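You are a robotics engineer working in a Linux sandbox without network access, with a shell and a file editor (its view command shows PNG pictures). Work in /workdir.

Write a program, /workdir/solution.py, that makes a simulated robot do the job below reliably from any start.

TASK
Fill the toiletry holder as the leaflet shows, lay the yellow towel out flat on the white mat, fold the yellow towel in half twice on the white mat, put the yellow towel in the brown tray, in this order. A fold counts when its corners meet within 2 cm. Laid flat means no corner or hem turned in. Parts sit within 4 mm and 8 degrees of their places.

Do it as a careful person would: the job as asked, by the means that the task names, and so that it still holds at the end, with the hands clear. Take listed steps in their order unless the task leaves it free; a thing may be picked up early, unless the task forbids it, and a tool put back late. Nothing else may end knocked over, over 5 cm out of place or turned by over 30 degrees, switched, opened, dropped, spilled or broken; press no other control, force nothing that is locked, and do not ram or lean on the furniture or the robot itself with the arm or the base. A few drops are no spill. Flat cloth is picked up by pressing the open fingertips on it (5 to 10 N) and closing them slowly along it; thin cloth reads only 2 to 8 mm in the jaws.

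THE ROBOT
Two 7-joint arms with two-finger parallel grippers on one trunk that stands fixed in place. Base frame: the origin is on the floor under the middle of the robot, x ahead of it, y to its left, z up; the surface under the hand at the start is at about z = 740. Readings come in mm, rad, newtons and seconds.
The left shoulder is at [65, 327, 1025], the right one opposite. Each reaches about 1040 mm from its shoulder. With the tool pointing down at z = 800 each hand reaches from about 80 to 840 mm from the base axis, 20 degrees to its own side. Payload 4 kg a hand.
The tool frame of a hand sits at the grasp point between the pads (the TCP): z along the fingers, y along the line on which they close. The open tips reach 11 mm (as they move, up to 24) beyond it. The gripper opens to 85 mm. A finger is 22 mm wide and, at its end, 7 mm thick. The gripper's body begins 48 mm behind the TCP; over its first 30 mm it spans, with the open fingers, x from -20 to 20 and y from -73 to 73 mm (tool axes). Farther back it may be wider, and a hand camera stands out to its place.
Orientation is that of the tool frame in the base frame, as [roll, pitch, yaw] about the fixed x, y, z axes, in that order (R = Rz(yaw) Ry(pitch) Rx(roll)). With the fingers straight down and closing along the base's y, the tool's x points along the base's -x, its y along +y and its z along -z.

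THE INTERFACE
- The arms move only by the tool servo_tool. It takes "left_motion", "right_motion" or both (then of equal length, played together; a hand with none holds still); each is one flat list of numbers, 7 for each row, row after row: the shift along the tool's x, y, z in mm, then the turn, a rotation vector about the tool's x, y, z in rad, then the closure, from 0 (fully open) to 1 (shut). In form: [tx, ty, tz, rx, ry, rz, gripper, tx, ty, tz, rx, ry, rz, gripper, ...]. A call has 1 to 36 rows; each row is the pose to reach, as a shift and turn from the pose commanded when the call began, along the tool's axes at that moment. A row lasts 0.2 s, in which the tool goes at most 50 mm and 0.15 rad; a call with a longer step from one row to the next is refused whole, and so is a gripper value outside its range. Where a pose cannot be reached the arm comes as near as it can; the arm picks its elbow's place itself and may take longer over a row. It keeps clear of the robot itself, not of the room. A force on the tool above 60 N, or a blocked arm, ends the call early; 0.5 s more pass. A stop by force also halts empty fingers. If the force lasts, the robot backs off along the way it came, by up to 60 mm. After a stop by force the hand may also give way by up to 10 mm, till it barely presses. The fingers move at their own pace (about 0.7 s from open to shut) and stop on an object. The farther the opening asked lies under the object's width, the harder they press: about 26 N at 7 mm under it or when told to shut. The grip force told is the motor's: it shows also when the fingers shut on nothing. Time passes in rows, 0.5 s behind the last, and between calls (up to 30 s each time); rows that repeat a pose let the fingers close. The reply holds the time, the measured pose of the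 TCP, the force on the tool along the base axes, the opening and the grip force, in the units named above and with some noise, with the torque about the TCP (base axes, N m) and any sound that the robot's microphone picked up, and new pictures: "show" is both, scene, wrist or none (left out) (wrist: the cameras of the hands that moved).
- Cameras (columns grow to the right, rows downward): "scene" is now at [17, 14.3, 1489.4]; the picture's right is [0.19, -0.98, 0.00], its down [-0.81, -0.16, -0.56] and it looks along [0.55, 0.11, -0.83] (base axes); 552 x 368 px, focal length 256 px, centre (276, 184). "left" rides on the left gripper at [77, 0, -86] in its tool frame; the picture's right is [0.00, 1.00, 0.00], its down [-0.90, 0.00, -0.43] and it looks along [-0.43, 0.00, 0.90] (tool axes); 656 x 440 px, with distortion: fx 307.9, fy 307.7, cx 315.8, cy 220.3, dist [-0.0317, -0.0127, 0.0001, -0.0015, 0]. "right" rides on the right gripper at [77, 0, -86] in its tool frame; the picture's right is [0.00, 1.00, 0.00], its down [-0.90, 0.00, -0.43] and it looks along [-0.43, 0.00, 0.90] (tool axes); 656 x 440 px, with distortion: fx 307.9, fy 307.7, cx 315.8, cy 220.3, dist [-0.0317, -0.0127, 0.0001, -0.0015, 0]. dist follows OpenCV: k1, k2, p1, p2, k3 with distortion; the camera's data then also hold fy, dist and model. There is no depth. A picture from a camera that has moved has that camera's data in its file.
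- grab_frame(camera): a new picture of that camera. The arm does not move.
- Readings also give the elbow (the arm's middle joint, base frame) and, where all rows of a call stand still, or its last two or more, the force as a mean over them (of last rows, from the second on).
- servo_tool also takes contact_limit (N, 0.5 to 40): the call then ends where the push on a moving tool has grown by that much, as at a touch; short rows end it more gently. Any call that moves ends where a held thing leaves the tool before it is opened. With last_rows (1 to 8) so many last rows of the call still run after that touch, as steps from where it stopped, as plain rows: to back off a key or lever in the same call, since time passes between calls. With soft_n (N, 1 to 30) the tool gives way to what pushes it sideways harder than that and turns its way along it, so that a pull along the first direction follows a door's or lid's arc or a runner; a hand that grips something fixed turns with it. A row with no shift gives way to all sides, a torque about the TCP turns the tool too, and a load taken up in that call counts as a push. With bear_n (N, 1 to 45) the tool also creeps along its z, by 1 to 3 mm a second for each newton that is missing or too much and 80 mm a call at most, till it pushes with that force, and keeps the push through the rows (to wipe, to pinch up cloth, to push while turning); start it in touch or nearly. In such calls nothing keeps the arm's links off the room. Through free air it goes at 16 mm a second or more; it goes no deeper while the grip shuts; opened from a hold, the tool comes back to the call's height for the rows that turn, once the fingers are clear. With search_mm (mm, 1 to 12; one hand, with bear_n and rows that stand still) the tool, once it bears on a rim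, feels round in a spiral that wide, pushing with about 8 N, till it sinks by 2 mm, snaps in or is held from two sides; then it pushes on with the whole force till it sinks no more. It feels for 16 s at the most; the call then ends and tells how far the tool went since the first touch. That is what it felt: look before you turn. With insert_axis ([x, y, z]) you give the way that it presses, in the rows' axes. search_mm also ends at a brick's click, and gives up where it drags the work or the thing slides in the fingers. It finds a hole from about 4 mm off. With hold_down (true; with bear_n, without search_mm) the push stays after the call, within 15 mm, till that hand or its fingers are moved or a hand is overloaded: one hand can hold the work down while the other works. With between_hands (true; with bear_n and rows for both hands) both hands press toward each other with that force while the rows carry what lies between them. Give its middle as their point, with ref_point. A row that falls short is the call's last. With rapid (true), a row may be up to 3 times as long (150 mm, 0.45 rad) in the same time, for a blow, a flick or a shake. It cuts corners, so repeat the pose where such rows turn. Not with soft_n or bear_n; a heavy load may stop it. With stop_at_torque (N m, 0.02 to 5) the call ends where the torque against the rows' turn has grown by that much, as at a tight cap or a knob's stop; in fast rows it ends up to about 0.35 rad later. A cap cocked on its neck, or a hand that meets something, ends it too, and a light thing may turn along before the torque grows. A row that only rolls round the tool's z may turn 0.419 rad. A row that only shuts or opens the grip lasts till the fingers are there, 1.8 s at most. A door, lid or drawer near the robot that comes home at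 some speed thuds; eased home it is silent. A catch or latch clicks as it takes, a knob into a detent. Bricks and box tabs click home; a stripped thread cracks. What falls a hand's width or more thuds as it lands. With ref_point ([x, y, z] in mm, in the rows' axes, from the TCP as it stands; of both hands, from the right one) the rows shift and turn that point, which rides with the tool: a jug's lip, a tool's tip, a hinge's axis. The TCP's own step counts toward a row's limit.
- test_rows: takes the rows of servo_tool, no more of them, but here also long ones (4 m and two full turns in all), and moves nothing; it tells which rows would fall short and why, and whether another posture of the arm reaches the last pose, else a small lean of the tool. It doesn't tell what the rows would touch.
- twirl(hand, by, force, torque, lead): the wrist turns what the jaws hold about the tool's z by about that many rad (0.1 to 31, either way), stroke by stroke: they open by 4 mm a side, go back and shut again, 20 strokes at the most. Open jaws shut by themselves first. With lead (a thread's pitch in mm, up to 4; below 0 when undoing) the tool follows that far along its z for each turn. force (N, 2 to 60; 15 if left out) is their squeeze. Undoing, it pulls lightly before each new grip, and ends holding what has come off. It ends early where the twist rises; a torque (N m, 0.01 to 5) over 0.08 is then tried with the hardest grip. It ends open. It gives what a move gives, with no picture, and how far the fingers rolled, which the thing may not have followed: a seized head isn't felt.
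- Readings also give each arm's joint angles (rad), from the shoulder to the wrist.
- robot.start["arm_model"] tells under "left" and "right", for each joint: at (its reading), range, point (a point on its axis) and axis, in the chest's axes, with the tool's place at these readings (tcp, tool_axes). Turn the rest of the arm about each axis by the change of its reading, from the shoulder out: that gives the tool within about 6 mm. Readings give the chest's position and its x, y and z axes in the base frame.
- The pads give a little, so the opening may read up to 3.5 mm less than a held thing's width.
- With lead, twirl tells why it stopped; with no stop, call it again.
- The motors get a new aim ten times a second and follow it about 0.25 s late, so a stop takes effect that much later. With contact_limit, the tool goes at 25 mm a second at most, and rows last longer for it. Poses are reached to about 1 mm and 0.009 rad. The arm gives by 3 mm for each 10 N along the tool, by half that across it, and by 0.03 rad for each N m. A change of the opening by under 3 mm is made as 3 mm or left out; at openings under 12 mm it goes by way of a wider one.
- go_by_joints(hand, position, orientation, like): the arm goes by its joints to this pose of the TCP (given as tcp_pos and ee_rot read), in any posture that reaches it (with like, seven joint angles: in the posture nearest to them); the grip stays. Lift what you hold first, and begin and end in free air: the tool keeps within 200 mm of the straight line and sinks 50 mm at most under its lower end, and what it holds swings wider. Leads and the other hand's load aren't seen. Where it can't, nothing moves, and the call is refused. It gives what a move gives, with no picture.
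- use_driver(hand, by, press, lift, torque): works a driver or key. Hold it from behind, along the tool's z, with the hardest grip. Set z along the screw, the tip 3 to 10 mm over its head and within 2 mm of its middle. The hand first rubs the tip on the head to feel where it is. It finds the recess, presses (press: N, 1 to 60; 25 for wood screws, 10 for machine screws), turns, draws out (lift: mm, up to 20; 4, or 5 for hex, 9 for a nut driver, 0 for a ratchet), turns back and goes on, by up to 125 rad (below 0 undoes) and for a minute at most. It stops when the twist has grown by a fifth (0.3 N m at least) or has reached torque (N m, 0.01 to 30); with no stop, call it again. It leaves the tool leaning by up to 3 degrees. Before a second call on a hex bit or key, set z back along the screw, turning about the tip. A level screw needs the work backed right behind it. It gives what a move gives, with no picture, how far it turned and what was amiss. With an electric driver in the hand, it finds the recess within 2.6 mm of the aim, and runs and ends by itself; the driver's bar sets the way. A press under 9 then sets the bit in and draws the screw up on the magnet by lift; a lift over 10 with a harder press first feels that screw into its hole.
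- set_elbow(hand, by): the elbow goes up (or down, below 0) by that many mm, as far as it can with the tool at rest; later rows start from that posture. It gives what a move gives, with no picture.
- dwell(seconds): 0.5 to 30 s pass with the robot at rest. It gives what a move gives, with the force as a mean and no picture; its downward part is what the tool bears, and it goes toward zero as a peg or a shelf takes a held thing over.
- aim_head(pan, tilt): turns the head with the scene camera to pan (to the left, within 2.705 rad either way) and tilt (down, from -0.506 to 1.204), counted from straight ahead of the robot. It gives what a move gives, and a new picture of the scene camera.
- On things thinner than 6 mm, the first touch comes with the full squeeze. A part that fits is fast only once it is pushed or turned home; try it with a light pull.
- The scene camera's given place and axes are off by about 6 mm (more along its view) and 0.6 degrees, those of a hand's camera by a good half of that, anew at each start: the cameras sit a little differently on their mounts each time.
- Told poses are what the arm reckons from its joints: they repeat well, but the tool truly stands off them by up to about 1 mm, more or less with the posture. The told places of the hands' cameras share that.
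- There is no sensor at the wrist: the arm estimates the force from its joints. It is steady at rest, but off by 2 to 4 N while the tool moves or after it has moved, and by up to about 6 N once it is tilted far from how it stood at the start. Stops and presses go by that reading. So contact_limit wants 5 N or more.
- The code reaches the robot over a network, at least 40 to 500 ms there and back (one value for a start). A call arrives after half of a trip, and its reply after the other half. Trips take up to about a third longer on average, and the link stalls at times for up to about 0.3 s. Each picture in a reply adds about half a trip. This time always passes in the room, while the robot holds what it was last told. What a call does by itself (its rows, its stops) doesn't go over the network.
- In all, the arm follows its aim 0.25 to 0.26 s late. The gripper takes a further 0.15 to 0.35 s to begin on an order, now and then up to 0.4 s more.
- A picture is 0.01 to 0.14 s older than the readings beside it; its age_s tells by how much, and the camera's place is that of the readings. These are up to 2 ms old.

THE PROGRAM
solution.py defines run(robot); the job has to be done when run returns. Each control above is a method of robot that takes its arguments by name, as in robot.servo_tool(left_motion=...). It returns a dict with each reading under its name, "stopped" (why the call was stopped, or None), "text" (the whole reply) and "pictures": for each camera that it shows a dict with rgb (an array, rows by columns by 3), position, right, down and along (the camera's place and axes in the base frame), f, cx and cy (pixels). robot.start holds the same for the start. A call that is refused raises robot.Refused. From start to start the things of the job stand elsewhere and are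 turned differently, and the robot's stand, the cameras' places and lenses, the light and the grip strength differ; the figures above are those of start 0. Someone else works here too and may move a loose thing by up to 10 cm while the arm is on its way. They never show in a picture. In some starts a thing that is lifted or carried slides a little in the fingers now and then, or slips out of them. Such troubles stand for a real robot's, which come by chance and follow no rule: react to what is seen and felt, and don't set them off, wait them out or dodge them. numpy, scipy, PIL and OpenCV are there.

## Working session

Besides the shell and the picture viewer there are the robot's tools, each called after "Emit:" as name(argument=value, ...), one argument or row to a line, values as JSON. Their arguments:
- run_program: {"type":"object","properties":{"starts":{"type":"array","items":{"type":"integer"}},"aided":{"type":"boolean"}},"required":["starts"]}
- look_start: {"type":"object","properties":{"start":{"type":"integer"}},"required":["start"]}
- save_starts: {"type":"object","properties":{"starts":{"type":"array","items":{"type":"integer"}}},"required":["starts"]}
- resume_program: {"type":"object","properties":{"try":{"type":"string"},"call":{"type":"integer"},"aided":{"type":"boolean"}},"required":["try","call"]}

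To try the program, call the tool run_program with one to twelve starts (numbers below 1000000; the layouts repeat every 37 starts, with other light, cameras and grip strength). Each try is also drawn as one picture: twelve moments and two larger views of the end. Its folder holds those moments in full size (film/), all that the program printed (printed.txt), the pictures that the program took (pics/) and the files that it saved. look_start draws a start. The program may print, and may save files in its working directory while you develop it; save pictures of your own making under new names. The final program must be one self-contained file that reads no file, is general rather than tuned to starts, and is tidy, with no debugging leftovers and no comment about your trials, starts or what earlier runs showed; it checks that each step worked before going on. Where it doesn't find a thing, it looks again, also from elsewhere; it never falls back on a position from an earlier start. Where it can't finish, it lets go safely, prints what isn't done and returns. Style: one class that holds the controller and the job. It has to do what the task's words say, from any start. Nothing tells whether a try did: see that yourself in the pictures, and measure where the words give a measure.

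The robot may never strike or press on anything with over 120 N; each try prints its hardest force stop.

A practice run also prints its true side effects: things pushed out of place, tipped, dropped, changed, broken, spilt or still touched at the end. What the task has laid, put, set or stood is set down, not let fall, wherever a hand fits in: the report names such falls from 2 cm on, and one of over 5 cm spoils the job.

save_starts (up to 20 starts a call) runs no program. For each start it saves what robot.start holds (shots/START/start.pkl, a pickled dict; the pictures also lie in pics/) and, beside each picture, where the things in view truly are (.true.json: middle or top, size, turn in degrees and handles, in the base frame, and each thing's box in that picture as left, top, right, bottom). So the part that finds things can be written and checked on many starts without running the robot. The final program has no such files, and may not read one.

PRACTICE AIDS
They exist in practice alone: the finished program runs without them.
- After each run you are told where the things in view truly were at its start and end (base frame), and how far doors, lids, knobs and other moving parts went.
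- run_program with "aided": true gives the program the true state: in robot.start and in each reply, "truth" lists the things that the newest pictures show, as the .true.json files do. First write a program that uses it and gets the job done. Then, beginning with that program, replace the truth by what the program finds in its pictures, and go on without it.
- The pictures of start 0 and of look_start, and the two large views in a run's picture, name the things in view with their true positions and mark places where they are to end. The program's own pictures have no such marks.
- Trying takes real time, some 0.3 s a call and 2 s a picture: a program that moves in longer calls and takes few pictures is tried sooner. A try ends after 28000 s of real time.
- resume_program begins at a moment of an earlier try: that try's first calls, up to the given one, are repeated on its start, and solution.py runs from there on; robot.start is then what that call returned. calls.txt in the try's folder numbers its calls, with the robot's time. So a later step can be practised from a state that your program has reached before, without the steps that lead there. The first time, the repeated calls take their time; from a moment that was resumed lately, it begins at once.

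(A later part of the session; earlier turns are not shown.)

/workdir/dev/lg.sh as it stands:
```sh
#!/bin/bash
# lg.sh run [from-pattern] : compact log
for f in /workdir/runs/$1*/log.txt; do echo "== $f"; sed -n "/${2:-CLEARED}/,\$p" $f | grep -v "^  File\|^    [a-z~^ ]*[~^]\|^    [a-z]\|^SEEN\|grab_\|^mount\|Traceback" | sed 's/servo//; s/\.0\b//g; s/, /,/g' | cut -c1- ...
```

View /tmp/a.png

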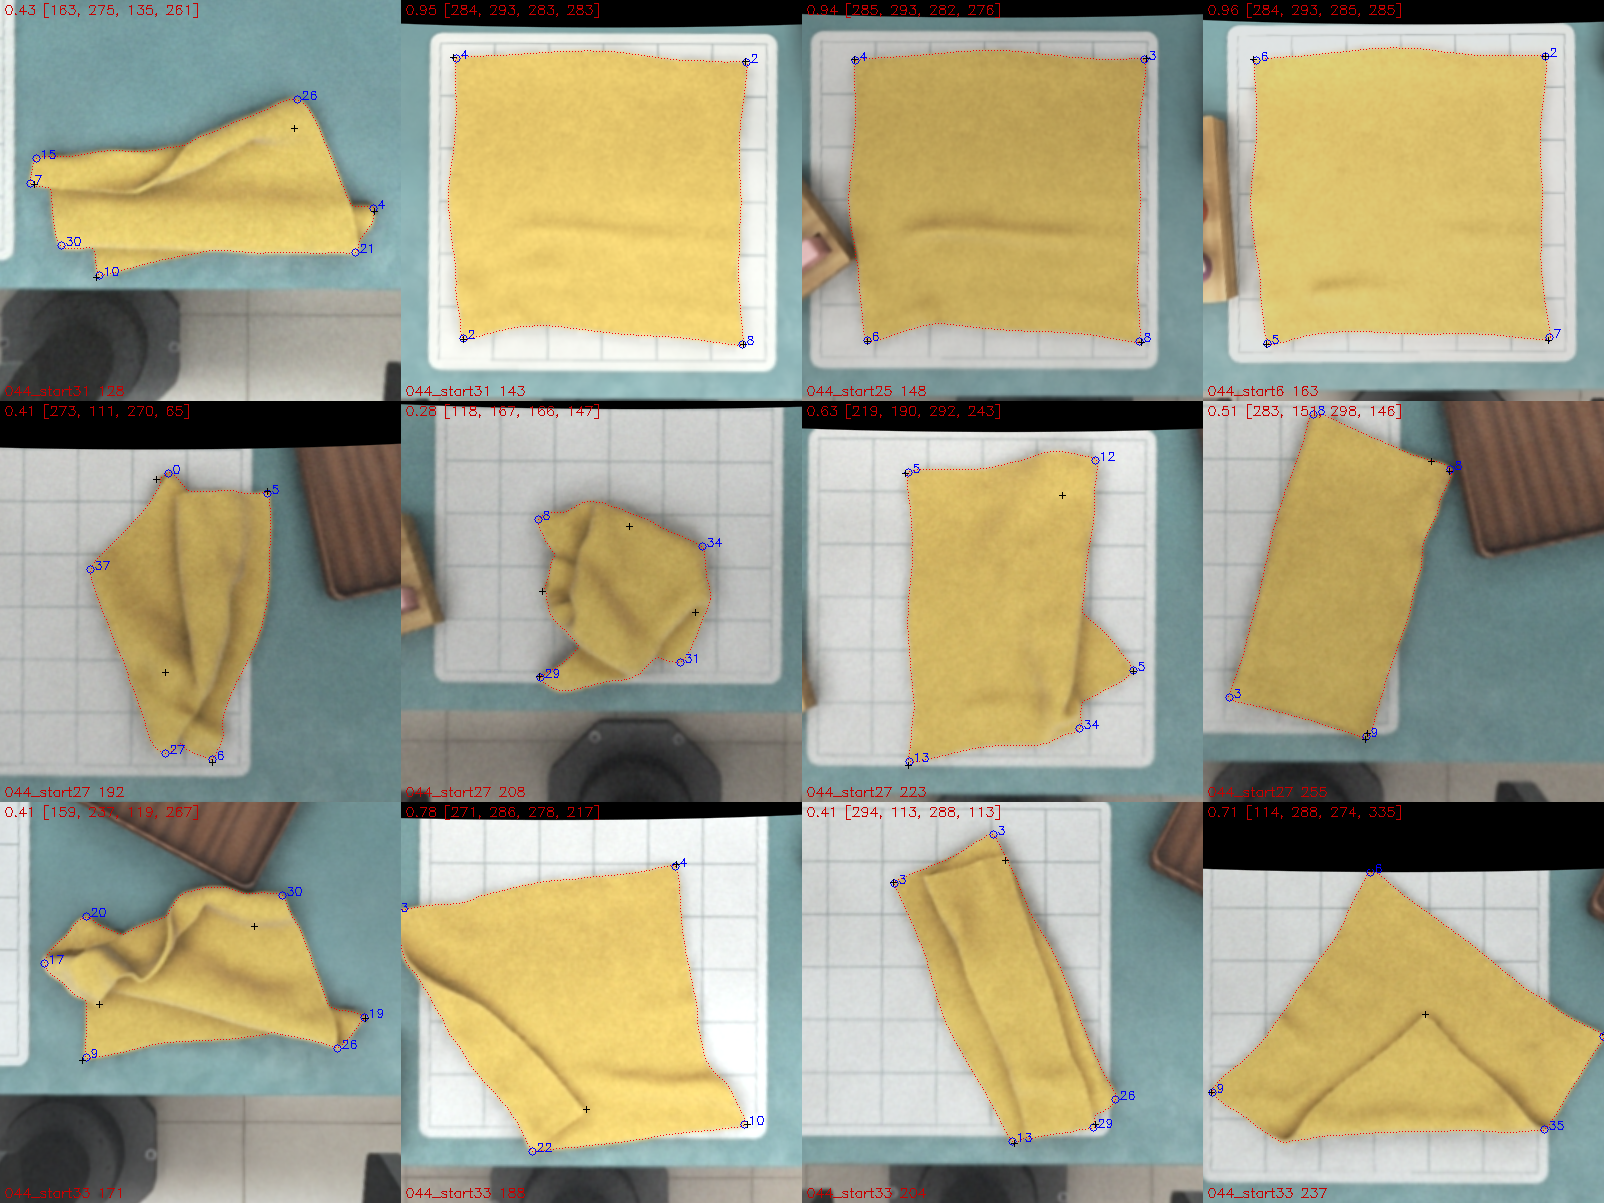

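```bash
cd /workdir && for a in "6 160" "0 140" "31 140"; do set -- $a; dev/lg.sh 044_start$1 "OUT from $2" 120 | grep -v "^  \. " | sed 's/; the commanded.*//; s/ F\[[^]]*\]//g' | sed -n '6,20p' | grep -v "n3 p.*g[1-9][0-9]"| uniq; done
```

```text
      TOWEL [[483,-98,745],[767,-95,745],[763,197,745],[479,183,745]] 1 753
169  {'bear_n': 8} l n13 p[755.2,180,768.1] w4.4 g41 | r n13 p[491.5,170.7,768.9] w4.4 g40.
      TOWEL [[483,-93,745],[774,-82,745],[766,179,746],[481,169,748]] 0.96 759
171   l n17 p[748.7,-7,838.5] w4 g40.8 | r n17 p[495,-24.8,841] w4 g40.5  312.1 635
      TOWEL [[484,-93,745],[774,-81,745],[764,-8,819],[484,-25,820]] 0.52 831
174   l n5 p[759.7,-45.1,781.7] w4 g41.1 | r n5 p[504.6,-59,783.2] w4 g41  314.5 645
      TOWEL [[484,-94,745],[773,-85,746],[776,-47,763],[493,-59,763]] 0.51 775
175   l n3 p[759.9,-46.2,781.1] w49.6 g0 | r n3 p[504.7,-58.7,782.8] w49.6 g0.1  316.2 64
      TOWEL [[484,-94,745],[773,-82,746],[779,-69,763],[494,-81,768]] 0.53 768
176   l n8 p[761,-104.6,802] w49.6 g0.1 | r n8 p[506.1,-119.2,803.8] w49.6 g0  318.4 6
      TOWEL [[478,-84,745],[764,-122,745],[772,-118,753],[488,-81,759]] 0.53 759
177   l n4 p[760.1,-103.8,922.2] w49.6 g0.1 | r n4 p[506.9,-119.8,924] w49.6 g0.1  319.8 6
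178   r n16 p[430.6,-479.7,1055.3] w49.6 g0  323.6 659
149  {'bear_n': 8} l n13 p[660.2,279.1,767.2] w6.4 g7.7 | r n13 p[400.9,270.5,768.4] w6.4
      TOWEL [[392,8,745],[681,17,745],[674,279,746],[391,270,745]] 0.96 758
150   l n3 p[660.3,279.2,767.2] w6.4 g7.4 | r n3 p[400.9,270.5,768.4] w6.4 g9.4  316 608
151   l n17 p[659.3,90.5,841.7] w4.3 g25.6 | r n17 p[401.1,77.3,843.4] w4.3 g25.7  320.1 622
      TOWEL [[392,8,745],[681,17,745],[673,92,821],[388,78,822]] 0.51 833
      TOWEL [[392,8,745],[681,17,745],[673,92,820],[388,78,822]] 0.51 833
154   l n5 p[671.8,50,782.6] w4.3 g26 | r n5 p[412.9,40.9,782] w4.3 g25.6  323.2 635
      TOWEL [[394,5,745],[681,17,745],[685,52,762],[400,41,761]] 0.51 774
155   l n3 p[672.7,49.6,783.1] w49.9 g0.1 | r n3 p[413.6,41.3,783.5] w50.5 g0.2  325 640
      TOWEL [[394,6,745],[681,17,745],[685,29,769],[403,21,771]] 0.52 771
156   l n8 p[673.2,-11.1,803.6] w49.9 g0 | r n8 p[414.5,-19.4,803.5] w50.5 g0.1  327.4 646
      TOWEL [[394,6,745],[681,17,745],[686,19,758],[401,10,761]] 0.52 761
157   l n4 p[673,-10.2,924.6] w49.9 g0.1 | r n4 p[415,-19.5,923.9] w50.5 g0.1  329.1 648
158   r n16 p[431.6,-480.4,1053] w50.5 g0.1  333.1 651
159   l n9 p[475.1,79.9,1100.7] w85.3 g0.1  335.7 653
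      TOWEL [[387,-91,745],[670,-94,745],[674,198,743],[392,189,745]] 0.98 751
149  {'bear_n': 8} l n13 p[664.1,180.1,768.1] w6 g11 | r n13 p[405.3,178.1,767.9] w4 g3
      TOWEL [[387,-86,745],[677,-83,745],[675,179,746],[393,176,748]] 0.96 759
151   l n17 p[657.2,-7.7,842.6] w4 g39.3 | r n17 p[399.4,-17.4,843.7] w4 g38.7  296.5 61
      TOWEL [[388,-87,745],[678,-82,745],[669,-7,820],[387,-17,823]] 0.5 834
      TOWEL [[388,-87,745],[678,-82,745],[669,-7,821],[387,-17,823]] 0.5 834
154   l n5 p[667.7,-48,783.6] w4 g39 | r n5 p[409.7,-53.7,782.5] w4 g39  298.9 629
      TOWEL [[388,-87,745],[677,-83,745],[680,-48,762],[398,-53,762]] 0.51 774
155   l n3 p[667.6,-47.1,782.7] w49.6 g0 | r n3 p[411.1,-53.4,783.3] w49.6 g0  300.6 63
      TOWEL [[388,-87,745],[677,-83,745],[678,-68,771],[396,-73,766]] 0.52 771
156   l n8 p[668.3,-107.1,803.6] w49.6 g0 | r n8 p[412.2,-114.1,803.6] w49.6 g0  302.8 
      TOWEL [[388,-87,745],[677,-83,745],[680,-82,754],[395,-80,760]] 0.52 760
157   l n4 p[667.4,-106.5,922.1] w49.6 g0.1 | r n4 p[412.1,-114.1,923.5] w49.6 g0  305
158   r n16 p[430.5,-480.3,1054] w49.6 g0  308.8 645
```

```bash
cd /workdir && wc -l src/*.py && cat src/a_head.py src/b_motion.py
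```

```text
  110 src/a_head.py
  152 src/b_motion.py
  277 src/c_vision.py
  388 src/d_holder.py
   87 src/e_sight.py
   95 src/f_cloth.py
   42 src/g_fold.py
   43 src/h_tray.py
   61 src/z_run.py
 1255 total
"""Fill the toiletry holder, then spread the towel on the mat, fold it twice and put it in the tray.

Lengths are in mm and angles in degrees. A hand's pose is [x, y, z, yaw, lean x, lean y, opening]:
the place of its shut fingertips, the bearing of its camera, and the way the fingers lean from
straight down.
"""
import cv2
import numpy as np
from scipy.ndimage import gaussian_filter1d, maximum_filter1d
from scipy.optimize import least_squares
from scipy.spatial.transform import Rotation

HANDS = ("left", "right")
SHOULDER = {"left": np.array([60.0, 330.0, 1025.0]), "right": np.array([60.0, -330.0, 1025.0])}
FULL_OPENING = 85.3
TIP = 24.0  # from the TCP to the shut fingertips
CAMERA = np.array([77.0, 0.0, -86.0 - TIP])  # from the shut fingertips, in the tool's axes
UP = np.array([0.0, 0.0, 1.0])
# The hand as balls [x, y, z, radius] about the shut fingertips; those of a finger ride on its pad.
FINGER_BALLS = np.array([[x, y, z, r] for x in (-7, 7)
                         for y, z, r in ((3.5, -4, 4), (8, -22, 6), (17, -38, 8), (24, -52, 8))], float)
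BODY_BALLS = np.array([[0, 48, -88, 18], [0, 15, -95, 22], [0, 10, -125, 36], [0, 0, -170, 48], [0, 0, -230, 48],
                       [50, 10, -135, 20], [82, 12, -118, 19], [82, 32, -118, 19]], float)
DIRECTIONS = np.array([d / np.linalg.norm(d) for d in np.mgrid[-2:3, -2:3, -2:3].reshape(3, -1).T if d.any()])

TABLE = 740.0
TABLE_RGB = np.array([0.37, 0.48, 0.487])  # in white light
TOWEL = 290.0
HOLDER_SIZE = (176.0, 112.0, 28.0)
RECESS_DEPTH = 20.0
SOAP_SIZE = (50.0, 20.0, 45.0)
MAT_SIZE = (340.0, 350.0, 2.0)
TRAY_SIZE = (215.0, 215.0, 24.0)
BOTTLE_RINGS = (((13, -43), (16, -39), (16, 15), (15, 19), (12.5, 23)), ((11.75, 23), (11.75, 43)))
LABEL = 22.0

# The leaflet's steps, with each part's place in the holder as seen from above.
LEAFLET = {"orange": (-54, 28), "green": (0, 28), "blue": (54, 28),
           "purple": (-54, -28), "red": (0, -28), "soap": (54, -28)}
BOTTLES = [name for name in LEAFLET if name != "soap"]

# Hue, its tolerance, least and most saturation, least brightness.
COLOURS = {"orange": (22, 6, 0.36, 1, 0.3), "green": (112, 28, 0.15, 1, 0.2), "blue": (218, 13, 0.27, 1, 0.2),
           "purple": (293, 30, 0.13, 1, 0.2), "red": (2, 10, 0.31, 1, 0.2), "soap": (0, 17, 0.07, 0.31, 0.36),
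           "holder": (38, 8, 0.22, 0.6, 0.3), "tray": (20, 12, 0.2, 0.55, 0.15), "mat": (0, 180, 0, 0.09, 0.5),
           "towel": (43, 13, 0.3, 1, 0.2)}


class Setback(Exception):
    """A step did not come out as it should."""


def unit(v):
    return np.asarray(v, float) / max(np.linalg.norm(v), 1e-9)


def heading(angle):
    return np.array([np.cos(np.radians(angle)), np.sin(np.radians(angle))])


def bearing(v):
    return np.degrees(np.arctan2(v[1], v[0]))


def across(v):
    return np.array([-v[1], v[0]])


def wrap(angle, period=360.0):
    return (angle + period / 2) % period - period / 2


def turn(rotation_vector):
    return Rotation.from_rotvec(np.radians(rotation_vector)).as_matrix()


def frame(pose):
    """The tool's axes at a pose."""
    return turn([pose[5], -pose[4], 0]) @ turn(pose[3] * UP) @ np.diag([1.0, -1.0, -1.0])


def ring(radius, z, count=36):
    return np.array([[*(radius * heading(a)), z] for a in np.arange(count) * 360 / count])


def rounded_box(size, radius, flat=False):
    """Points whose hull is a box with round edges; with flat, only its upright edges are round."""
    corners = np.array([[x, y, z] for x in (-1, 1) for y in (-1, 1) for z in (-1, 1)])
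    inner = np.array(size) / 2 - radius * np.array([1, 1, 0 if flat else 1])
    levels = (0,) if flat else (-1, -0.7, 0, 0.7, 1)
    ball = np.vstack([ring(radius * np.sqrt(1 - s * s), radius * s, 8) for s in levels])
    return ((corners * inner)[:, None] + ball).reshape(-1, 3)


class Job:
    def __init__(self, robot):
        self.robot = robot
        self.state = dict(robot.start)
        self.opening = {h: FULL_OPENING for h in HANDS}
        self.gain = {}
        self.mount = {camera: np.zeros(6) for camera in (*HANDS, "scene")}
        self.seen = {}
        self.filled = []
        self.held = None
        self.towel = None
        self.shapes = {name: [np.vstack([ring(*r) for r in part]) for part in BOTTLE_RINGS] for name in BOTTLES}
        self.shapes.update(soap=[rounded_box(SOAP_SIZE, 2.5)], holder=[rounded_box(HOLDER_SIZE, 2, True)],
                           mat=[rounded_box(MAT_SIZE, 12, True)], tray=[rounded_box(TRAY_SIZE, 10, True)])
        self.extents = {name: [(part @ DIRECTIONS.T).max(0) for part in parts] for name, parts in self.shapes.items()}

    # ---------------------------------------------------------------- arms

    def pose(self, hand):
        axes = Rotation.from_euler("xyz", self.state[hand + "_ee_rot"]).as_matrix()
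        return self.pose_at(hand, self.state[hand + "_tcp_pos"] + TIP * axes[:, 2], axes, self.opening[hand])

    @staticmethod
    def pose_at(hand, tips, axes, opening):
        lean = unit(axes[:2, 2]) * np.degrees(np.arccos(np.clip(-axes[2, 2], -1, 1)))
        yaw = bearing(turn([-lean[1], lean[0], 0]) @ axes[:, 0])
        outward = bearing(tips - SHOULDER[hand])
        return np.array([*tips, outward + wrap(yaw - outward), *lean, opening])

    @staticmethod
    def changed(pose, shift=(0, 0, 0), z=None, opening=None):
        pose = np.array(pose, float)
        pose[:3] += shift
        pose[2] = pose[2] if z is None else z
        pose[6] = pose[6] if opening is None else opening
        return pose

    def width(self, hand):
        return self.state[hand + "_gripper_width"]

    @staticmethod
    def slack(hand, pose):
        """Roughly how far, in mm, a pose lies inside what the arm reaches with its elbow up."""
        upper_arm, forearm, wrist_to_tips = 420.8, 314.4, 309.5 + TIP
        fingers = frame(pose)[:, 2]
        wrist = pose[:3] - wrist_to_tips * fingers - SHOULDER[hand]
        span = np.linalg.norm(wrist)
        if not 270 < span < 705:
            return min(705 - span, span - 270)
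        slope = np.arcsin(wrist[2] / span) - np.arccos((span ** 2 + forearm ** 2 - upper_arm ** 2) / (2 * span * forearm))
        bend = np.degrees(np.arccos(np.append(unit(wrist[:2]) * np.cos(slope), np.sin(slope)) @ fingers))
        roll = abs(pose[3] - bearing(wrist))
        return min(705 - span, span - 270, 3 * (108 - bend), 3 * (152 - roll))

    @staticmethod
    def balls(pose):
        """Balls that cover a hand at this pose: their centres, their radii, and which lie behind the fingertips."""
        half = np.vstack([FINGER_BALLS + [0, pose[6] / 2, 0, 0], BODY_BALLS])
        balls = np.vstack([half, half * [1, -1, 1, 1]])
        return pose[:3] + balls[:, :3] @ frame(pose).T, balls[:, 3], balls[:, 2] < -30

    def clearance(self, pose, ignore=()):
        """The least gap between a hand at this pose and the things seen on the table."""
        centres, radii, behind = self.balls(pose)
        gaps = [(centres[:, 2] - radii - TABLE)[behind].min()]
        for name, thing in self.seen.items():
            if name not in ignore and name != "mat":
                along = (centres - thing["place"]) @ thing["turn"] @ DIRECTIONS.T
                gaps += [((along - extent).max(1) - radii).min() for extent in self.extents[name]]
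        return min(gaps)

    def arrange(self, poses, pinching=False):
        """The hands' poses, leaning as far as their reach, each other and the things on the table demand.

        Hands that are to pinch keep their two fingertips level with each other as far as they can.
        """
        def leaned(x):
            new = {}
            for (hand, pose), (along, aside) in zip(poses.items(), x.reshape(-1, 2)):
                lean = along * heading(pose[3]) + aside * heading(pose[3] + 90) / (6 if pinching else 1)
                lowest_edge = 7 * np.tanh(along / 15) * heading(pose[3]) * pinching
                new[hand] = pose + [*lowest_edge, 0, 0, *lean, 0]
            return new

        def misfit(x):
            new = leaned(x)
            room = [self.slack(hand, pose) - 8 for hand, pose in new.items()]
            room += [(self.clearance(pose) - 10) / 2 for pose in new.values()]
            if len(new) == 2:
                (left, left_radii, _), (right, right_radii, _) = map(self.balls, new.values())
                room.append((np.linalg.norm(left[:, None] - right, axis=2) - left_radii[:, None] - right_radii).min() - 16)
            return np.append(0.12 * x, np.minimum(room, 0))

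        return leaned(least_squares(misfit, np.zeros(2 * len(poses)), x_scale=20, max_nfev=15, ftol=1e-3).x)

    def within_reach(self, hand, pose):
        """The pose, leaning toward or away from the shoulder as far as the reach demands."""
        outward = unit((pose[:3] - SHOULDER[hand])[:2])
        options = [np.array(pose) + [0, 0, 0, 0, *(lean * outward), 0] for lean in sorted(range(-30, 61), key=abs)]
        return max(options, key=lambda option: min(self.slack(hand, option), 0))

    def play(self, rows, **options):
        """Run rows of poses, one list for each hand. Returns why they ended early, or None."""
        for first in range(0, len(next(iter(rows.values()))), 36):
            for hand, poses in rows.items():
                now = self.pose(hand)
                axes = frame(now)
                options[hand + "_motion"] = [float(v) for pose in poses[first:first + 36] for v in (
                    *(pose[:3] - TIP * frame(pose)[:, 2] - now[:3] + TIP * axes[:, 2]) @ axes,
                    *Rotation.from_matrix(axes.T @ frame(pose)).as_rotvec(),
                    np.clip(1 - pose[6] / FULL_OPENING, 0, 1))]
                self.opening[hand] = poses[first:first + 36][-1][6]
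            reply = self.robot.servo_tool(**options)
            self.state.update(reply)
            if reply["stopped"] or "out of reach" in reply["text"]:
                return reply["stopped"] or "out of reach"
        return None

    def follow(self, paths, step=42, rest=1, **options):
        """Take the hands in step through their lists of poses. Returns why they ended early, or None."""
        rows = {hand: [self.pose(hand)] for hand in paths}
        for goals in zip(*paths.values()):
            legs = [np.asarray(goal, float) - rows[hand][-1] for hand, goal in zip(paths, goals)]
            count = int(max(max(np.linalg.norm(leg[:3]) / step, np.linalg.norm(leg[3:6]) / 7) for leg in legs)) + 1
            for hand, leg in zip(paths, legs):
                rows[hand] += [rows[hand][-1] + leg * (i + 1) / count for i in range(count)]
        return self.play({hand: poses[1:] + poses[-1:] * rest for hand, poses in rows.items()}, **options)

    def move(self, paths, **options):
        """Follow paths that nothing should get in the way of."""
        stopped = self.follow(paths, **options)
        if stopped:
            raise Setback(f"a move ended early: {stopped}")

    def travel(self, hand, goal, height=925):
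        """Go to a pose by way of a height at which the hand clears what stands on the table."""
        now = self.pose(hand)
        level = max(height, min(now[2], goal[2]))
        up = [self.within_reach(hand, self.changed(now, z=level))] if now[2] < level - 5 else []
        over = [self.within_reach(hand, self.changed(goal, z=level))] if goal[2] < level - 5 else []
        self.move({hand: up + over + [goal]})

    def set_opening(self, hand, opening):
        self.play({hand: [self.changed(self.pose(hand), opening=opening)] * 3})

    def take_posture(self, hand):
        """Bring an arm, elbow up, to the pose from which it works."""
        side = 1 if hand == "left" else -1
        axes = frame([0, 0, 0, 90 * side, 0, 0])
        self.state.update(self.robot.go_by_joints(
            hand=hand, position=[450.0, 330.0 * side, 1050.0], like=[0, 0.4, 0, 1.5, 0, 1.2, -1.57],
            orientation=Rotation.from_matrix(axes).as_euler("xyz").tolist()))

    def over(self, hand, point, height, yaw, lean=(0, 0)):
        """A pose with the hand's camera at a height above a point, which it sees clear of the fingers."""
        aside = max(0.22 - unit(lean) @ heading(yaw) * np.tan(np.radians(np.linalg.norm(lean))), 0) * (height - TABLE)
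        pose = np.array([*(point[:2] + aside * heading(yaw)), height, yaw, *lean, self.opening[hand]], float)
        return self.changed(pose, -frame(pose) @ CAMERA)

    def vantage(self, hand, point, height):
        """A pose from which the hand's camera sees a wide field round a point, clear of the fingers."""
        for lean in range(12, 50, 2):
            aside = np.tan(np.radians(12 - lean)) * (height - TABLE)
            pose = np.array([point[0] + aside, point[1], height, 0, lean, 0, FULL_OPENING * (self.opening[hand] > 0)])
            pose = self.changed(pose, -frame(pose) @ CAMERA)
            if self.slack(hand, pose) > 8:
                break
        return pose
```

```bash
cd /workdir && cat src/e_sight.py src/f_cloth.py
```

```text
    # ---------------------------------------------------------------- seeing the towel

    def silhouette(self, view, near, within=280):
        """The towel's outline on the table, counter-clockwise with a point each mm, or None if it is not in view."""
        h, s, _ = np.moveaxis(view["hsv"], -1, 0)
        yellow = self.likeness(view, "towel") * (abs(wrap(h - COLOURS["towel"][0])) < 2 * COLOURS["towel"][1])
        core = self.mask(view, "towel") & (s > 0.38)
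        if "holder" in self.seen:
            holder = self.seen["holder"]
            block = holder["place"] + rounded_box(np.add(HOLDER_SIZE, 8), 1, True) @ holder["turn"].T
            cover = np.zeros(core.shape, np.uint8)
            cv2.fillConvexPoly(cover, cv2.convexHull(self.project(view, block).round().astype(np.int32)), 1)
            yellow, core = yellow * (cover == 0), core & (cover == 0)
        half, level = 480, TABLE + 6
        yellow, core = (self.from_above(view, image, near, half, level, 1) for image in (yellow, core))
        _, labels = cv2.connectedComponents(cv2.erode(np.uint8(core > 0.5), np.ones((7, 7))))
        weights = np.bincount(labels[half - within:half + within, half - within:half + within].ravel())[1:]
        if not weights.size or weights.max() < 0.06 * within ** 2:
            return None
        core = labels == weights.argmax() + 1
        cloth = (yellow > 0.42 * np.median(yellow[core])) & (cv2.dilate(np.uint8(core), np.ones((31, 31))) > 0)
        contours, _ = cv2.findContours(cv2.morphologyEx(np.uint8(cloth), cv2.MORPH_OPEN, np.ones((3, 3))),
                                       cv2.RETR_EXTERNAL, cv2.CHAIN_APPROX_NONE)
        contour = max(contours, key=cv2.contourArea)
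        contour = contour[::1 if cv2.contourArea(contour, True) > 0 else -1, 0] + (np.array(near[:2]) - half)
        closed = gaussian_filter1d(contour, 1.5, axis=0, mode="wrap")[[*range(len(contour)), 0]]
        run = np.append(0, np.linalg.norm(np.diff(closed, axis=0), axis=1).cumsum())
        return np.array([np.interp(np.arange(run[-1]), run, coordinate) for coordinate in closed.T]).T

    @staticmethod
    def area(outline):
        return cv2.contourArea(outline.astype(np.float32))

    @staticmethod
    def box(outline):
        """The middle, axes and side lengths of the least rectangle round an outline; the first axis is nearest x."""
        angle = wrap(cv2.minAreaRect(outline.astype(np.float32))[2], 90)
        axes = np.array([heading(angle), heading(angle + 90)])
        local = outline @ axes.T
        return (local.min(0) + local.max(0)) / 2 @ axes, axes, np.ptp(local, axis=0)

    def corners(self, outline):
        """The corners of a squarish outline: near right, far right, far left, near left."""
        axes = self.box(outline)[1]
        diagonals = np.array([[-1, -1], [1, -1], [1, 1], [-1, 1]]) @ axes
        return outline[(outline @ diagonals.T).argmax(0)] + 1.5 * diagonals

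    @staticmethod
    def tips(outline):
        """The outline's pointed places, each with how far it is from a clean right angle."""
        def bend(arm):
            back, ahead = outline - np.roll(outline, arm, 0), np.roll(outline, -arm, 0) - outline
            return wrap(bearing(ahead.T) - bearing(back.T))

        sharp = bend(14)
        peaks = np.flatnonzero((sharp > 40) & (sharp == maximum_filter1d(sharp, 31, mode="wrap")))
        return peaks, (abs(sharp - 85) + abs(bend(40) - 88))[peaks] / 2

    def view_towel(self):
        """Look at the towel from high above, following it if it has been moved. Returns its outline."""
        mat = self.seen["mat"]["place"][:2]
        elsewhere = [mat + offset for offset in ((-70, -380), (0, 0), (150, -330), (0, -650), (0, 300))]
        for _ in range(9):
            if self.towel is None and not elsewhere:
                break
            near = elsewhere.pop(0) if self.towel is None else self.towel
            hand = "left" if near[1] > -100 else "right"
            self.make_room(hand)
            self.travel(hand, self.vantage(hand, near, 1200))
            outline = self.silhouette(self.look(hand), near)
            self.towel = None if outline is None else self.box(outline)[0]
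            if outline is not None and np.linalg.norm(self.towel - near) < 45:
                return outline
        raise Setback("the towel is not to be seen")

    def lies_as_seen(self, view, outline, point):
        """Whether a close view shows the towel's edge near a point where the outline has it."""
        distance = np.linalg.norm(outline - point[:2], axis=1)
        near = distance < distance.min() + 50
        inward = across((np.roll(outline, -3, 0) - np.roll(outline, 3, 0)).T).T[near] / 6
        agreed = []
        for depth in (8, -8):
            points = np.c_[outline[near] + depth * inward, np.full(near.sum(), TABLE + 6)]
            yellow = self.sample(self.mask(view, "towel"), self.project(view, points)[None])[0] > 0.5
            agreed += list((yellow == (depth > 0))[~self.hidden(view, "towel", points)])
        return len(agreed) < 20 or np.mean(agreed) > 0.75

    # ---------------------------------------------------------------- handling cloth

    def carry(self, stages, **options):
        """Take the hands in step through stages, each a pose for each hand. Returns why they ended early, or None."""
        stages = [self.arrange(stage) for stage in stages]
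        return self.follow({hand: [stage[hand] for stage in stages] for hand in stages[0]}, **options)

    def haul(self, stages, **options):
        """Carry cloth through stages."""
        stopped = self.carry(stages, **options)
        if stopped or any(self.width(hand) < 1.5 for hand in stages[0]):
            raise Setback(f"the towel has not come along: {stopped}")

    def pinch(self, grips, outline):
        """Press the open fingertips on the cloth and close them slowly along it."""
        grips = self.arrange(grips, pinching=True)
        self.carry([{hand: self.changed(grip, z=z) for hand, grip in grips.items()} for z in (930, 815)])
        for hand, grip in grips.items():
            if not self.lies_as_seen(self.look(hand), outline, grip):
                raise Setback("the towel has moved")
        self.move({hand: [self.changed(grip, 24 * UP)] for hand, grip in grips.items()}, step=20, rest=0)
        self.follow({hand: [grip] for hand, grip in grips.items()}, step=5, contact_limit=7)
        start = max(grip[6] for grip in grips.values())
        openings = [start] * 3 + list(np.linspace(start, 13, int((start - 13) / 3.6) + 1)) + [0] * 3
        # A slight rise and fall keeps the rows from waiting for the fingers.
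        self.play({hand: [self.changed(self.pose(hand), 0.3 * (i % 2) * UP, opening=opening)
                          for i, opening in enumerate(openings)] for hand in grips}, bear_n=8)
        self.play({hand: [self.changed(self.pose(hand), opening=0)] * 3 for hand in grips})
        if any(self.width(hand) < 1.5 for hand in grips):
            raise Setback("missed the towel")

    @staticmethod
    def abreast(middle, z, inward, apart, yaw, lean=0.0, opening=0.0):
        """Poses of both hands on a hem, the cloth lying toward the bearing inward."""
        return {hand: np.array([*(middle + side * apart / 2 * heading(inward + 90)), z, yaw,
                                *(lean * heading(inward)), opening], float) for hand, side in zip(HANDS, (1, -1))}

    # ---------------------------------------------------------------- spreading the towel

    def towel_place(self):
        """Where the middle of the flat towel is to lie."""
        mat = self.seen["mat"]["place"]
        return mat[:2] + [np.interp(mat[0], (530, 630), (-8, -18)), np.clip(self.room_on_mat() - TOWEL / 2 - 30, -30, -12)]

    def hem_to_lift(self, outline):
        """The two places on the outline, left and right, by which the towel will hang best."""
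        peaks, flaws = self.tips(outline)
        options = []
        if self.area(outline) > 0.55 * TOWEL ** 2:
            for left, left_flaw in zip(peaks, flaws):
                for right, right_flaw in zip(peaks, flaws):
                    hem = np.roll(outline, -left, 0)[:(right - left) % len(outline) + 1]
                    length, inward = np.linalg.norm(hem[-1] - hem[0]), across(unit(hem[-1] - hem[0]))
                    if 200 < length < TOWEL + 15 and len(hem) < length + 60 and abs(bearing(inward)) < 125:
                        options.append((left_flaw + right_flaw + max(TOWEL - 10 - length, 0) / 2, left, right))
        if not options:
            middle, axes, sides = self.box(outline)
            for inward in np.array([[1], [-1]]) * axes[sides.argmax()]:
                end = peaks[(outline[peaks] - middle) @ inward < -0.2 * sides.max()]
                if len(end) > 1 and abs(bearing(inward)) < 135:
                    order = end[np.argsort(outline[end] @ across(inward))]
                    options.append((abs(outline[end, 1].mean()), order[-1], order[0]))
        if not options:
            raise Setback("no hem of the towel shows")
        return min(options)[1:]

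    def spread(self, outline):
        """Lift the towel by two corners, draw the hem taut, and lay the towel down on the mat."""
        grips = {}
        for hand, corner, way in zip(HANDS, self.hem_to_lift(outline), (-1, 1)):
            side = np.roll(outline, -corner, 0)[[8 * way, 28 * way, 45 * way]]
            inward = unit(side[2] - side[0])
            grips[hand] = np.array([*(side[1] + 11 * way * across(inward)), TABLE + 4, bearing(inward), 0, 0, 40])
        hem = grips["left"][:2] - grips["right"][:2]
        inward = bearing(heading(grips["left"][3]) + heading(grips["right"][3]))
        yaw = 90 if inward < 0 else -90
        for grip in grips.values():
            grip[3] += yaw
        self.pinch(grips, outline)
        near = self.towel_place() - [TOWEL / 2, 0]
        apart = np.clip(np.linalg.norm(hem) - 6, 190, TOWEL - 30)
        middle = (self.pose("left")[:2] + self.pose("right")[:2]) / 2
        self.haul([{hand: self.changed(self.pose(hand), z=830) for hand in HANDS},
                   self.abreast(middle, 960, bearing(hem) - 90, apart, inward + yaw),
                   self.abreast((middle + near + [150, 0]) / 2, 1040, (bearing(hem) - 90) / 2, apart, inward / 2 + yaw),
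                   self.abreast(near + [220, 0], 1040, 0, apart, yaw, 15)], step=36)
        self.carry([self.abreast(near + [220, 0], 1040, 0, TOWEL - 16, yaw, 15)], step=4, contact_limit=6)
        apart = np.linalg.norm(self.pose("left")[:2] - self.pose("right")[:2]) - 5
        self.haul([self.abreast(near + [x, 0], z, 0, apart, yaw, lean) for x, z, lean in (
            (310, 1025, 28), (305, 995, 28), (270, 970, 25), (175, 890, 15), (95, 810, 5), (54, 775, 0))], step=30, rest=0)
        self.haul([self.abreast(near + [x, 0], z, 0, apart, yaw) for x, z in ((61, 760), (71, 747))], step=10, rest=0)
        self.carry([self.abreast(near + [x, 0], z, 0, apart, yaw, 0, opening) for x, z, opening in (
            *((71 - 5 * i, 745, 10 * i) for i in range(1, 6)), (39, 745, 50), (39, 790, 50), (39, 900, 50))], rest=0)
        self.towel = self.towel_place()
```

```bash
cd /workdir && cat src/g_fold.py src/h_tray.py src/z_run.py; cat dev/harness.py dev/mk.sh dev/x_all.py dev/st.py
```

```text
    # ---------------------------------------------------------------- folding the towel

    def corner_near(self, view, expected, outward):
        """The towel's corner that points outward near where it is expected."""
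        outline = self.silhouette(view, expected, 45)
        near = [] if outline is None else outline[np.linalg.norm(outline - expected, axis=1) < 40]
        if len(near) < 20:
            raise Setback("the towel has slid away")
        return near[(near @ outward).argmax()] + 1.5 * outward

    def fold(self, outline, layers):
        """Carry a hem over onto the opposite one: the left hem of the flat towel, the near end of the strip."""
        def stage(middle, z, lean, opening=0.0):
            poses = self.abreast(middle, TABLE + z, bearing(way), apart, bearing(way) + 90, lean, opening)
            if layers == 2:
                poses["left"][4:6] -= 12 * across(way)
                poses["right"][3:6] += [-180, *(12 * across(way))]
            return poses

        # The second fold pushes its inner layer out; the first one allows for half of that by a shear.
        inset, short, shear, lean = {1: (12, 35, 9, 0), 2: (19, 29, 0, 10)}[layers]
        level = 9 + 10 * layers
        left, right, right_goal, left_goal = np.roll(self.corners(outline), -1 - layers, 0)
        way = across(unit(right - left))
        apart = max(np.linalg.norm(left - right) - 2 * inset, 108)
        start, goal = right + (inset + apart / 2) * across(way), (left_goal + right_goal) / 2
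        self.pinch(stage(start + 16 * way, 4 * layers, 3 + 3 * layers, 38), outline)
        self.haul([stage(start + share * (goal - start), z, tilt)
                   for share, z, tilt in ((0.07, 35, 6), (0.27, 80, 5), (0.51, 125, 0), (0.72, 85, 0))], step=20, rest=2)
        left_goal = self.corner_near(self.look("left"), left_goal, way + across(way))
        right_goal = self.corner_near(self.look("right"), right_goal, way - across(way))
        way = across(unit(right_goal - left_goal))
        goal = (left_goal + right_goal) / 2 if layers == 1 else right_goal + (inset + apart / 2) * across(way)
        goal += shear * across(way) - short * way
        self.haul([stage(goal - 10 * way, level + 15, lean / 2), stage(goal, level, lean)], step=20)
        self.carry([stage(goal, level, lean, 50)] * 3, rest=0)
        # The open fingers smooth the hem forward before they rise.
        self.carry([stage(goal + s * way, level + z, 6 + 3 * layers, 50) for s, z in ((15, 0), (58, 0), (64, 21))],
                   step=12, rest=0)
        self.carry([{hand: self.changed(self.pose(hand), z=900) for hand in HANDS}])
        self.towel = (3 * (left_goal + right_goal) + left + right) / 8

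    # ---------------------------------------------------------------- putting the towel away

    def view_tray(self):
        """Look at the tray from high above, following it if it has been moved."""
        mat = self.seen["mat"]["place"]
        elsewhere = [mat + offset for offset in ((150, -330, 0), (-50, -450, 0), (200, -600, 0), (200, -50, 0))]
        self.make_room("right")
        for _ in range(7):
            if "tray" not in self.seen and not elsewhere:
                break
            near = self.seen.pop("tray")["place"] if "tray" in self.seen else elsewhere.pop(0)
            self.travel("right", self.vantage("right", near, 1200))
            tray = self.find(self.look("right"), "tray", near, 260)
            if tray:
                self.seen["tray"] = tray
                if np.linalg.norm(tray["place"][:2] - near[:2]) < 60:
                    return
        raise Setback("the tray is not to be seen")

    def put_in_tray(self, outline):
        """Pinch the folded towel up through all its layers and lay it down in the tray, far end first."""
        def stage(s, z, lean, opening=0.0):
            point = middle + s * way - 22 * across(way)
            return {"right": np.array([*point, TABLE + z, bearing(way) - 90, *(lean * way), opening])}

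        middle, (way, _), _ = self.box(outline)
        self.make_room("right")
        self.pinch(stage(-25, 14, 0, 76), outline)
        if self.width("right") < 14:
            raise Setback("not all layers of the towel are in the fingers")
        self.haul([stage(-25, 125, 0)], step=20)
        for _ in range(4):
            middle, way = self.seen["tray"]["place"][:2], heading(wrap(bearing(self.seen["tray"]["turn"][:, 0]), 90))
            self.haul([stage(30, 125, 20)], step=18)
            tray = self.fit([self.look("right")], "tray", self.seen["tray"], (4, 4, 0.1, 0.05, 0.05, 2))
            if tray["support"] > 0.4:
                break
            self.view_tray()
        self.haul([stage(30, 88, 20), stage(-15, 50, 20), stage(-35, 30, 5), stage(-25, 21, 0)], step=18)
        self.carry([stage(-25, 21, 0, 80)] * 3, rest=0)
        self.carry([stage(-25, 160, 0, 80)], step=20)
        self.towel = middle

    # ---------------------------------------------------------------- the job

    def folds(self, outline):
        """How many neat folds an outline shows, or None if the towel lies untidily."""
        corners, (_, _, sides) = self.corners(outline), self.box(outline)
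        hems = np.linalg.norm(corners - np.roll(corners, 1, 0), axis=1)
        if self.area(outline) > 0.92 * TOWEL ** 2 and hems.min() > TOWEL - 20:
            return 0 if (self.tips(outline)[1] < 14).sum() == 4 else None
        if self.area(outline) > 0.85 * sides.prod() and TOWEL / 2 - 12 < sides[1] < TOWEL / 2 + 20:
            if abs(sides[0] - TOWEL) < 22:
                return 1
            if abs(sides[0] - TOWEL / 2) < 22:
                return 2
        return None

    def lies_on(self, outline, name, size):
        thing = self.seen[name]
        return (abs((outline - thing["place"][:2]) @ thing["turn"][:2, :2]) < np.array(size[:2]) / 2).all()

    def let_go(self):
        """Set down what the hands hold of the towel, open them and rise."""
        holding = [hand for hand in HANDS if self.opening[hand] < 1 and self.width(hand) > 1.5]
        if holding:
            self.carry([{hand: self.changed(self.pose(hand), z=TABLE + 15) for hand in holding}], step=10, contact_limit=8)
        self.play({hand: [self.changed(self.pose(hand), opening=max(self.width(hand), 50))] * 4 for hand in HANDS})
        self.carry([{hand: self.changed(self.pose(hand), z=max(self.pose(hand)[2], 925)) for hand in HANDS}])

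    def tend_towel(self):
        """Spread, fold and put away the towel, judging after each step what it needs next."""
        self.view_tray()
        self.calibrate("right", "tray")
        reached = None
        for _ in range(8):
            try:
                outline = self.view_towel()
                folds = self.folds(outline)
                if folds == reached == 2 and self.lies_on(outline, "tray", TRAY_SIZE):
                    return
                in_order = folds == 0 or (None not in (folds, reached) and folds <= reached + 1)
                reached = folds if in_order and self.lies_on(outline, "mat", np.add(MAT_SIZE, 30)) else None
                if reached is None:
                    self.spread(outline)
                elif reached < 2:
                    self.fold(outline, reached + 1)
                else:
                    self.put_in_tray(outline)
            except Setback as setback:
                print(f"Trying again: {setback}.")
                self.let_go()
        raise Setback("the towel is not done")

    def run(self):
        for hand in ("right", "left"):
            self.take_posture(hand)
        self.fill_holder()
        self.tend_towel()


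def run(robot):
    Job(robot).run()


# ======== development harness
import pickle, time, functools, traceback, builtins
np.set_printoptions(precision=1, suppress=True, linewidth=250)
_log = open('log.txt', 'w')
def log(*a):
    builtins.print(*a, file=_log, flush=True)
def _short(x):
    if isinstance(x, dict):
        if 'hsv' in x: return '<%s %s>' % (x['camera'], x.get('n'))
        if 'place' in x and 'turn' in x: return '{%s yaw %.1f tilt %.1f %s}' % (x['place'], bearing(x['turn'][:, 0]), np.degrees(np.arccos(min(1, x['turn'][2, 2]))), ' '.join('%s %.2f' % (k, x[k]) for k in ('score', 'support') if k in x))
        return '{' + ', '.join('%s: %s' % (k, _short(v)) for k, v in x.items()) + '}'
    if isinstance(x, (list, tuple)): return '[' + ', '.join(_short(v) for v in x[:8]) + ']'
    if isinstance(x, np.ndarray): return str(x).replace('\n', '') if x.size < 17 else '<arr>'
    if isinstance(x, float): return '%.2f' % x
    return '<fn>' if callable(x) else str(x)
class Proxy:
    def __init__(s, r): s.r = r; s.start = r.start; s.Refused = r.Refused; s.n = 0; s.tape = []; s.truth = {}; s.t0 = time.time(); s.see(r.start)
    def see(s, rep):
        T = rep.get('truth', []); T = T['things'] if isinstance(T, dict) else T
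        for t in T:
            if t['name'] == 'yellow towel' and s.truth.get(t['name']) != t: log('      TOWEL', np.array(t['own_corners']).astype(int).tolist(), t['lies_open'], t['top_z'])
            elif t['name'] in s.truth and 'foot_top_z' in t and 'foot_top_z' in s.truth[t['name']] and s.truth[t['name']]['centre'] != t['centre']: log('      TRUE', t['name'], t['centre'], t['yaw'], t['tilt'])
            if t['name'] not in s.truth or 'centre' in t or 'centre' not in s.truth[t['name']]: s.truth[t['name']] = t
    def __getattr__(s, name):
        def f(**kw):
            rep = getattr(s.r, name)(**kw); s.n += 1
            if name == 'test_rows': log(s.n, 'test', rep['text'][:400].replace('\n', ' / '), int(time.time() - s.t0)); return rep
            hs = [h for h in HANDS if h + '_motion' in kw or kw.get('hand') == h]
            log(s.n, name[:5], {k: v for k, v in kw.items() if 'motion' not in k and k not in ('like', 'orientation', 'position')} or '', ' | '.join('%s n%d p%s F%s w%s g%s' % (h[0], len(kw.get(h + '_motion', [])) // 7, rep[h + '_tcp_pos'], rep[h + '_ft_force'], rep[h + '_gripper_width'], rep[h + '_grip_force']) for h in hs), (rep.get('stopped') or '')[:70].replace('stopped in ','').replace('the force on the tool changed by as much','touch'), rep.get('clock'), int(time.time() - s.t0))
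            for l in rep['text'].split('\n'):
                if not l.startswith(('clock', 'left_', 'right_', 'left joints', 'right joints', 'chest', 'head', 'truth')) and l.strip() and l!='taken' and l!=rep.get('stopped'): log('    >', l[:260])
            s.see(rep)
            return rep
        return f
def _trace(name):
    f = getattr(Job, name)
    def g(self, *a, **k):
        try: r = f(self, *a, **k)
        except Setback as e:
            log('  !', name, _short(a), e); raise
        log('  .', name, _short(a), '->', _short(r)); return r
    setattr(Job, name, g)
for _n in TRACE: _trace(_n)
_look = Job.look
def _look2(self, c):
    v = _look(self, c); v['n'] = self.robot.n; return v
Job.look = _look2
KEEP=('opening','gain','mount','seen','filled','held','towel')
def checkpoint(j): pickle.dump({k: getattr(j, k) for k in KEEP}, open('state_%d.pkl' % j.robot.n, 'wb'))
_vt = Job.view_towel
def _vt2(j):
    checkpoint(j); n0=j.robot.n; o = _vt(j); C=j.corners(o); T=np.array(j.robot.truth.get('yellow towel',{}).get('own_corners',np.zeros((4,3))))
    log('  OUT from %d area %.2f'%(n0,j.area(o)/290**2),'box',j.box(o)[2].round(),'fill %.2f'%(j.area(o)/j.box(o)[2].prod()),'rel',(j.box(o)[0]-j.seen['mat']['place'][:2]).round(),'hems',np.linalg.norm(C-np.roll(C,-1,0),axis=1).round(),'tips',j.tips(o)[1].round(),'folds',j.folds(o),
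        'gaps',sorted(int(round(np.linalg.norm(T[i,:2]-T[k,:2]))) for i in range(4) for k in range(i)),'open',j.robot.truth.get('yellow towel',{}).get('lies_open'))
    return o
Job.view_towel = _vt2
_cm = Job.clear_mat
def _cm2(j): checkpoint(j); log('  CLEAR from %d room %.0f'%(j.robot.n,j.room_on_mat())); _cm(j); log('  CLEARED room %.0f'%j.room_on_mat(),_short(j.seen['holder']))
Job.clear_mat = _cm2
def print(*a): log('  SAY',*a)
def run(robot):
    j = Job(Proxy(robot))
    if 'STATE' in globals():
        import base64; j.robot.n=STATE[0]; j.__dict__.update(pickle.loads(base64.b64decode(STATE[1])))
    try: main(j)
    except Exception: traceback.print_exc(file=_log); builtins.print(traceback.format_exc()[-120:])
    log('mount', {k: v.round(2).tolist() for k, v in j.mount.items()}); _log.flush()
#!/bin/bash
# mk.sh [experiment file] : build solution.py ; without argument the clean program
cd /workdir
if [ -z "$1" ]; then cat src/*.py > solution.py; else cat src/*.py $1 dev/harness.py > solution.py; fi
python3 -m py_compile solution.py && wc -l solution.py
python3 dev/smoke.py
TRACE=['find','fit','take','insert','best_grip','is_seated','track_holder','set_down']
def main(j): j.run()
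# st.py run call : the job's knowledge at a checkpoint, for a resumed try
import sys,base64
print('STATE=(%s,%r)'%(sys.argv[2],base64.b64encode(open(f'/workdir/runs/{sys.argv[1]}/state_{sys.argv[2]}.pkl','rb').read())))
```

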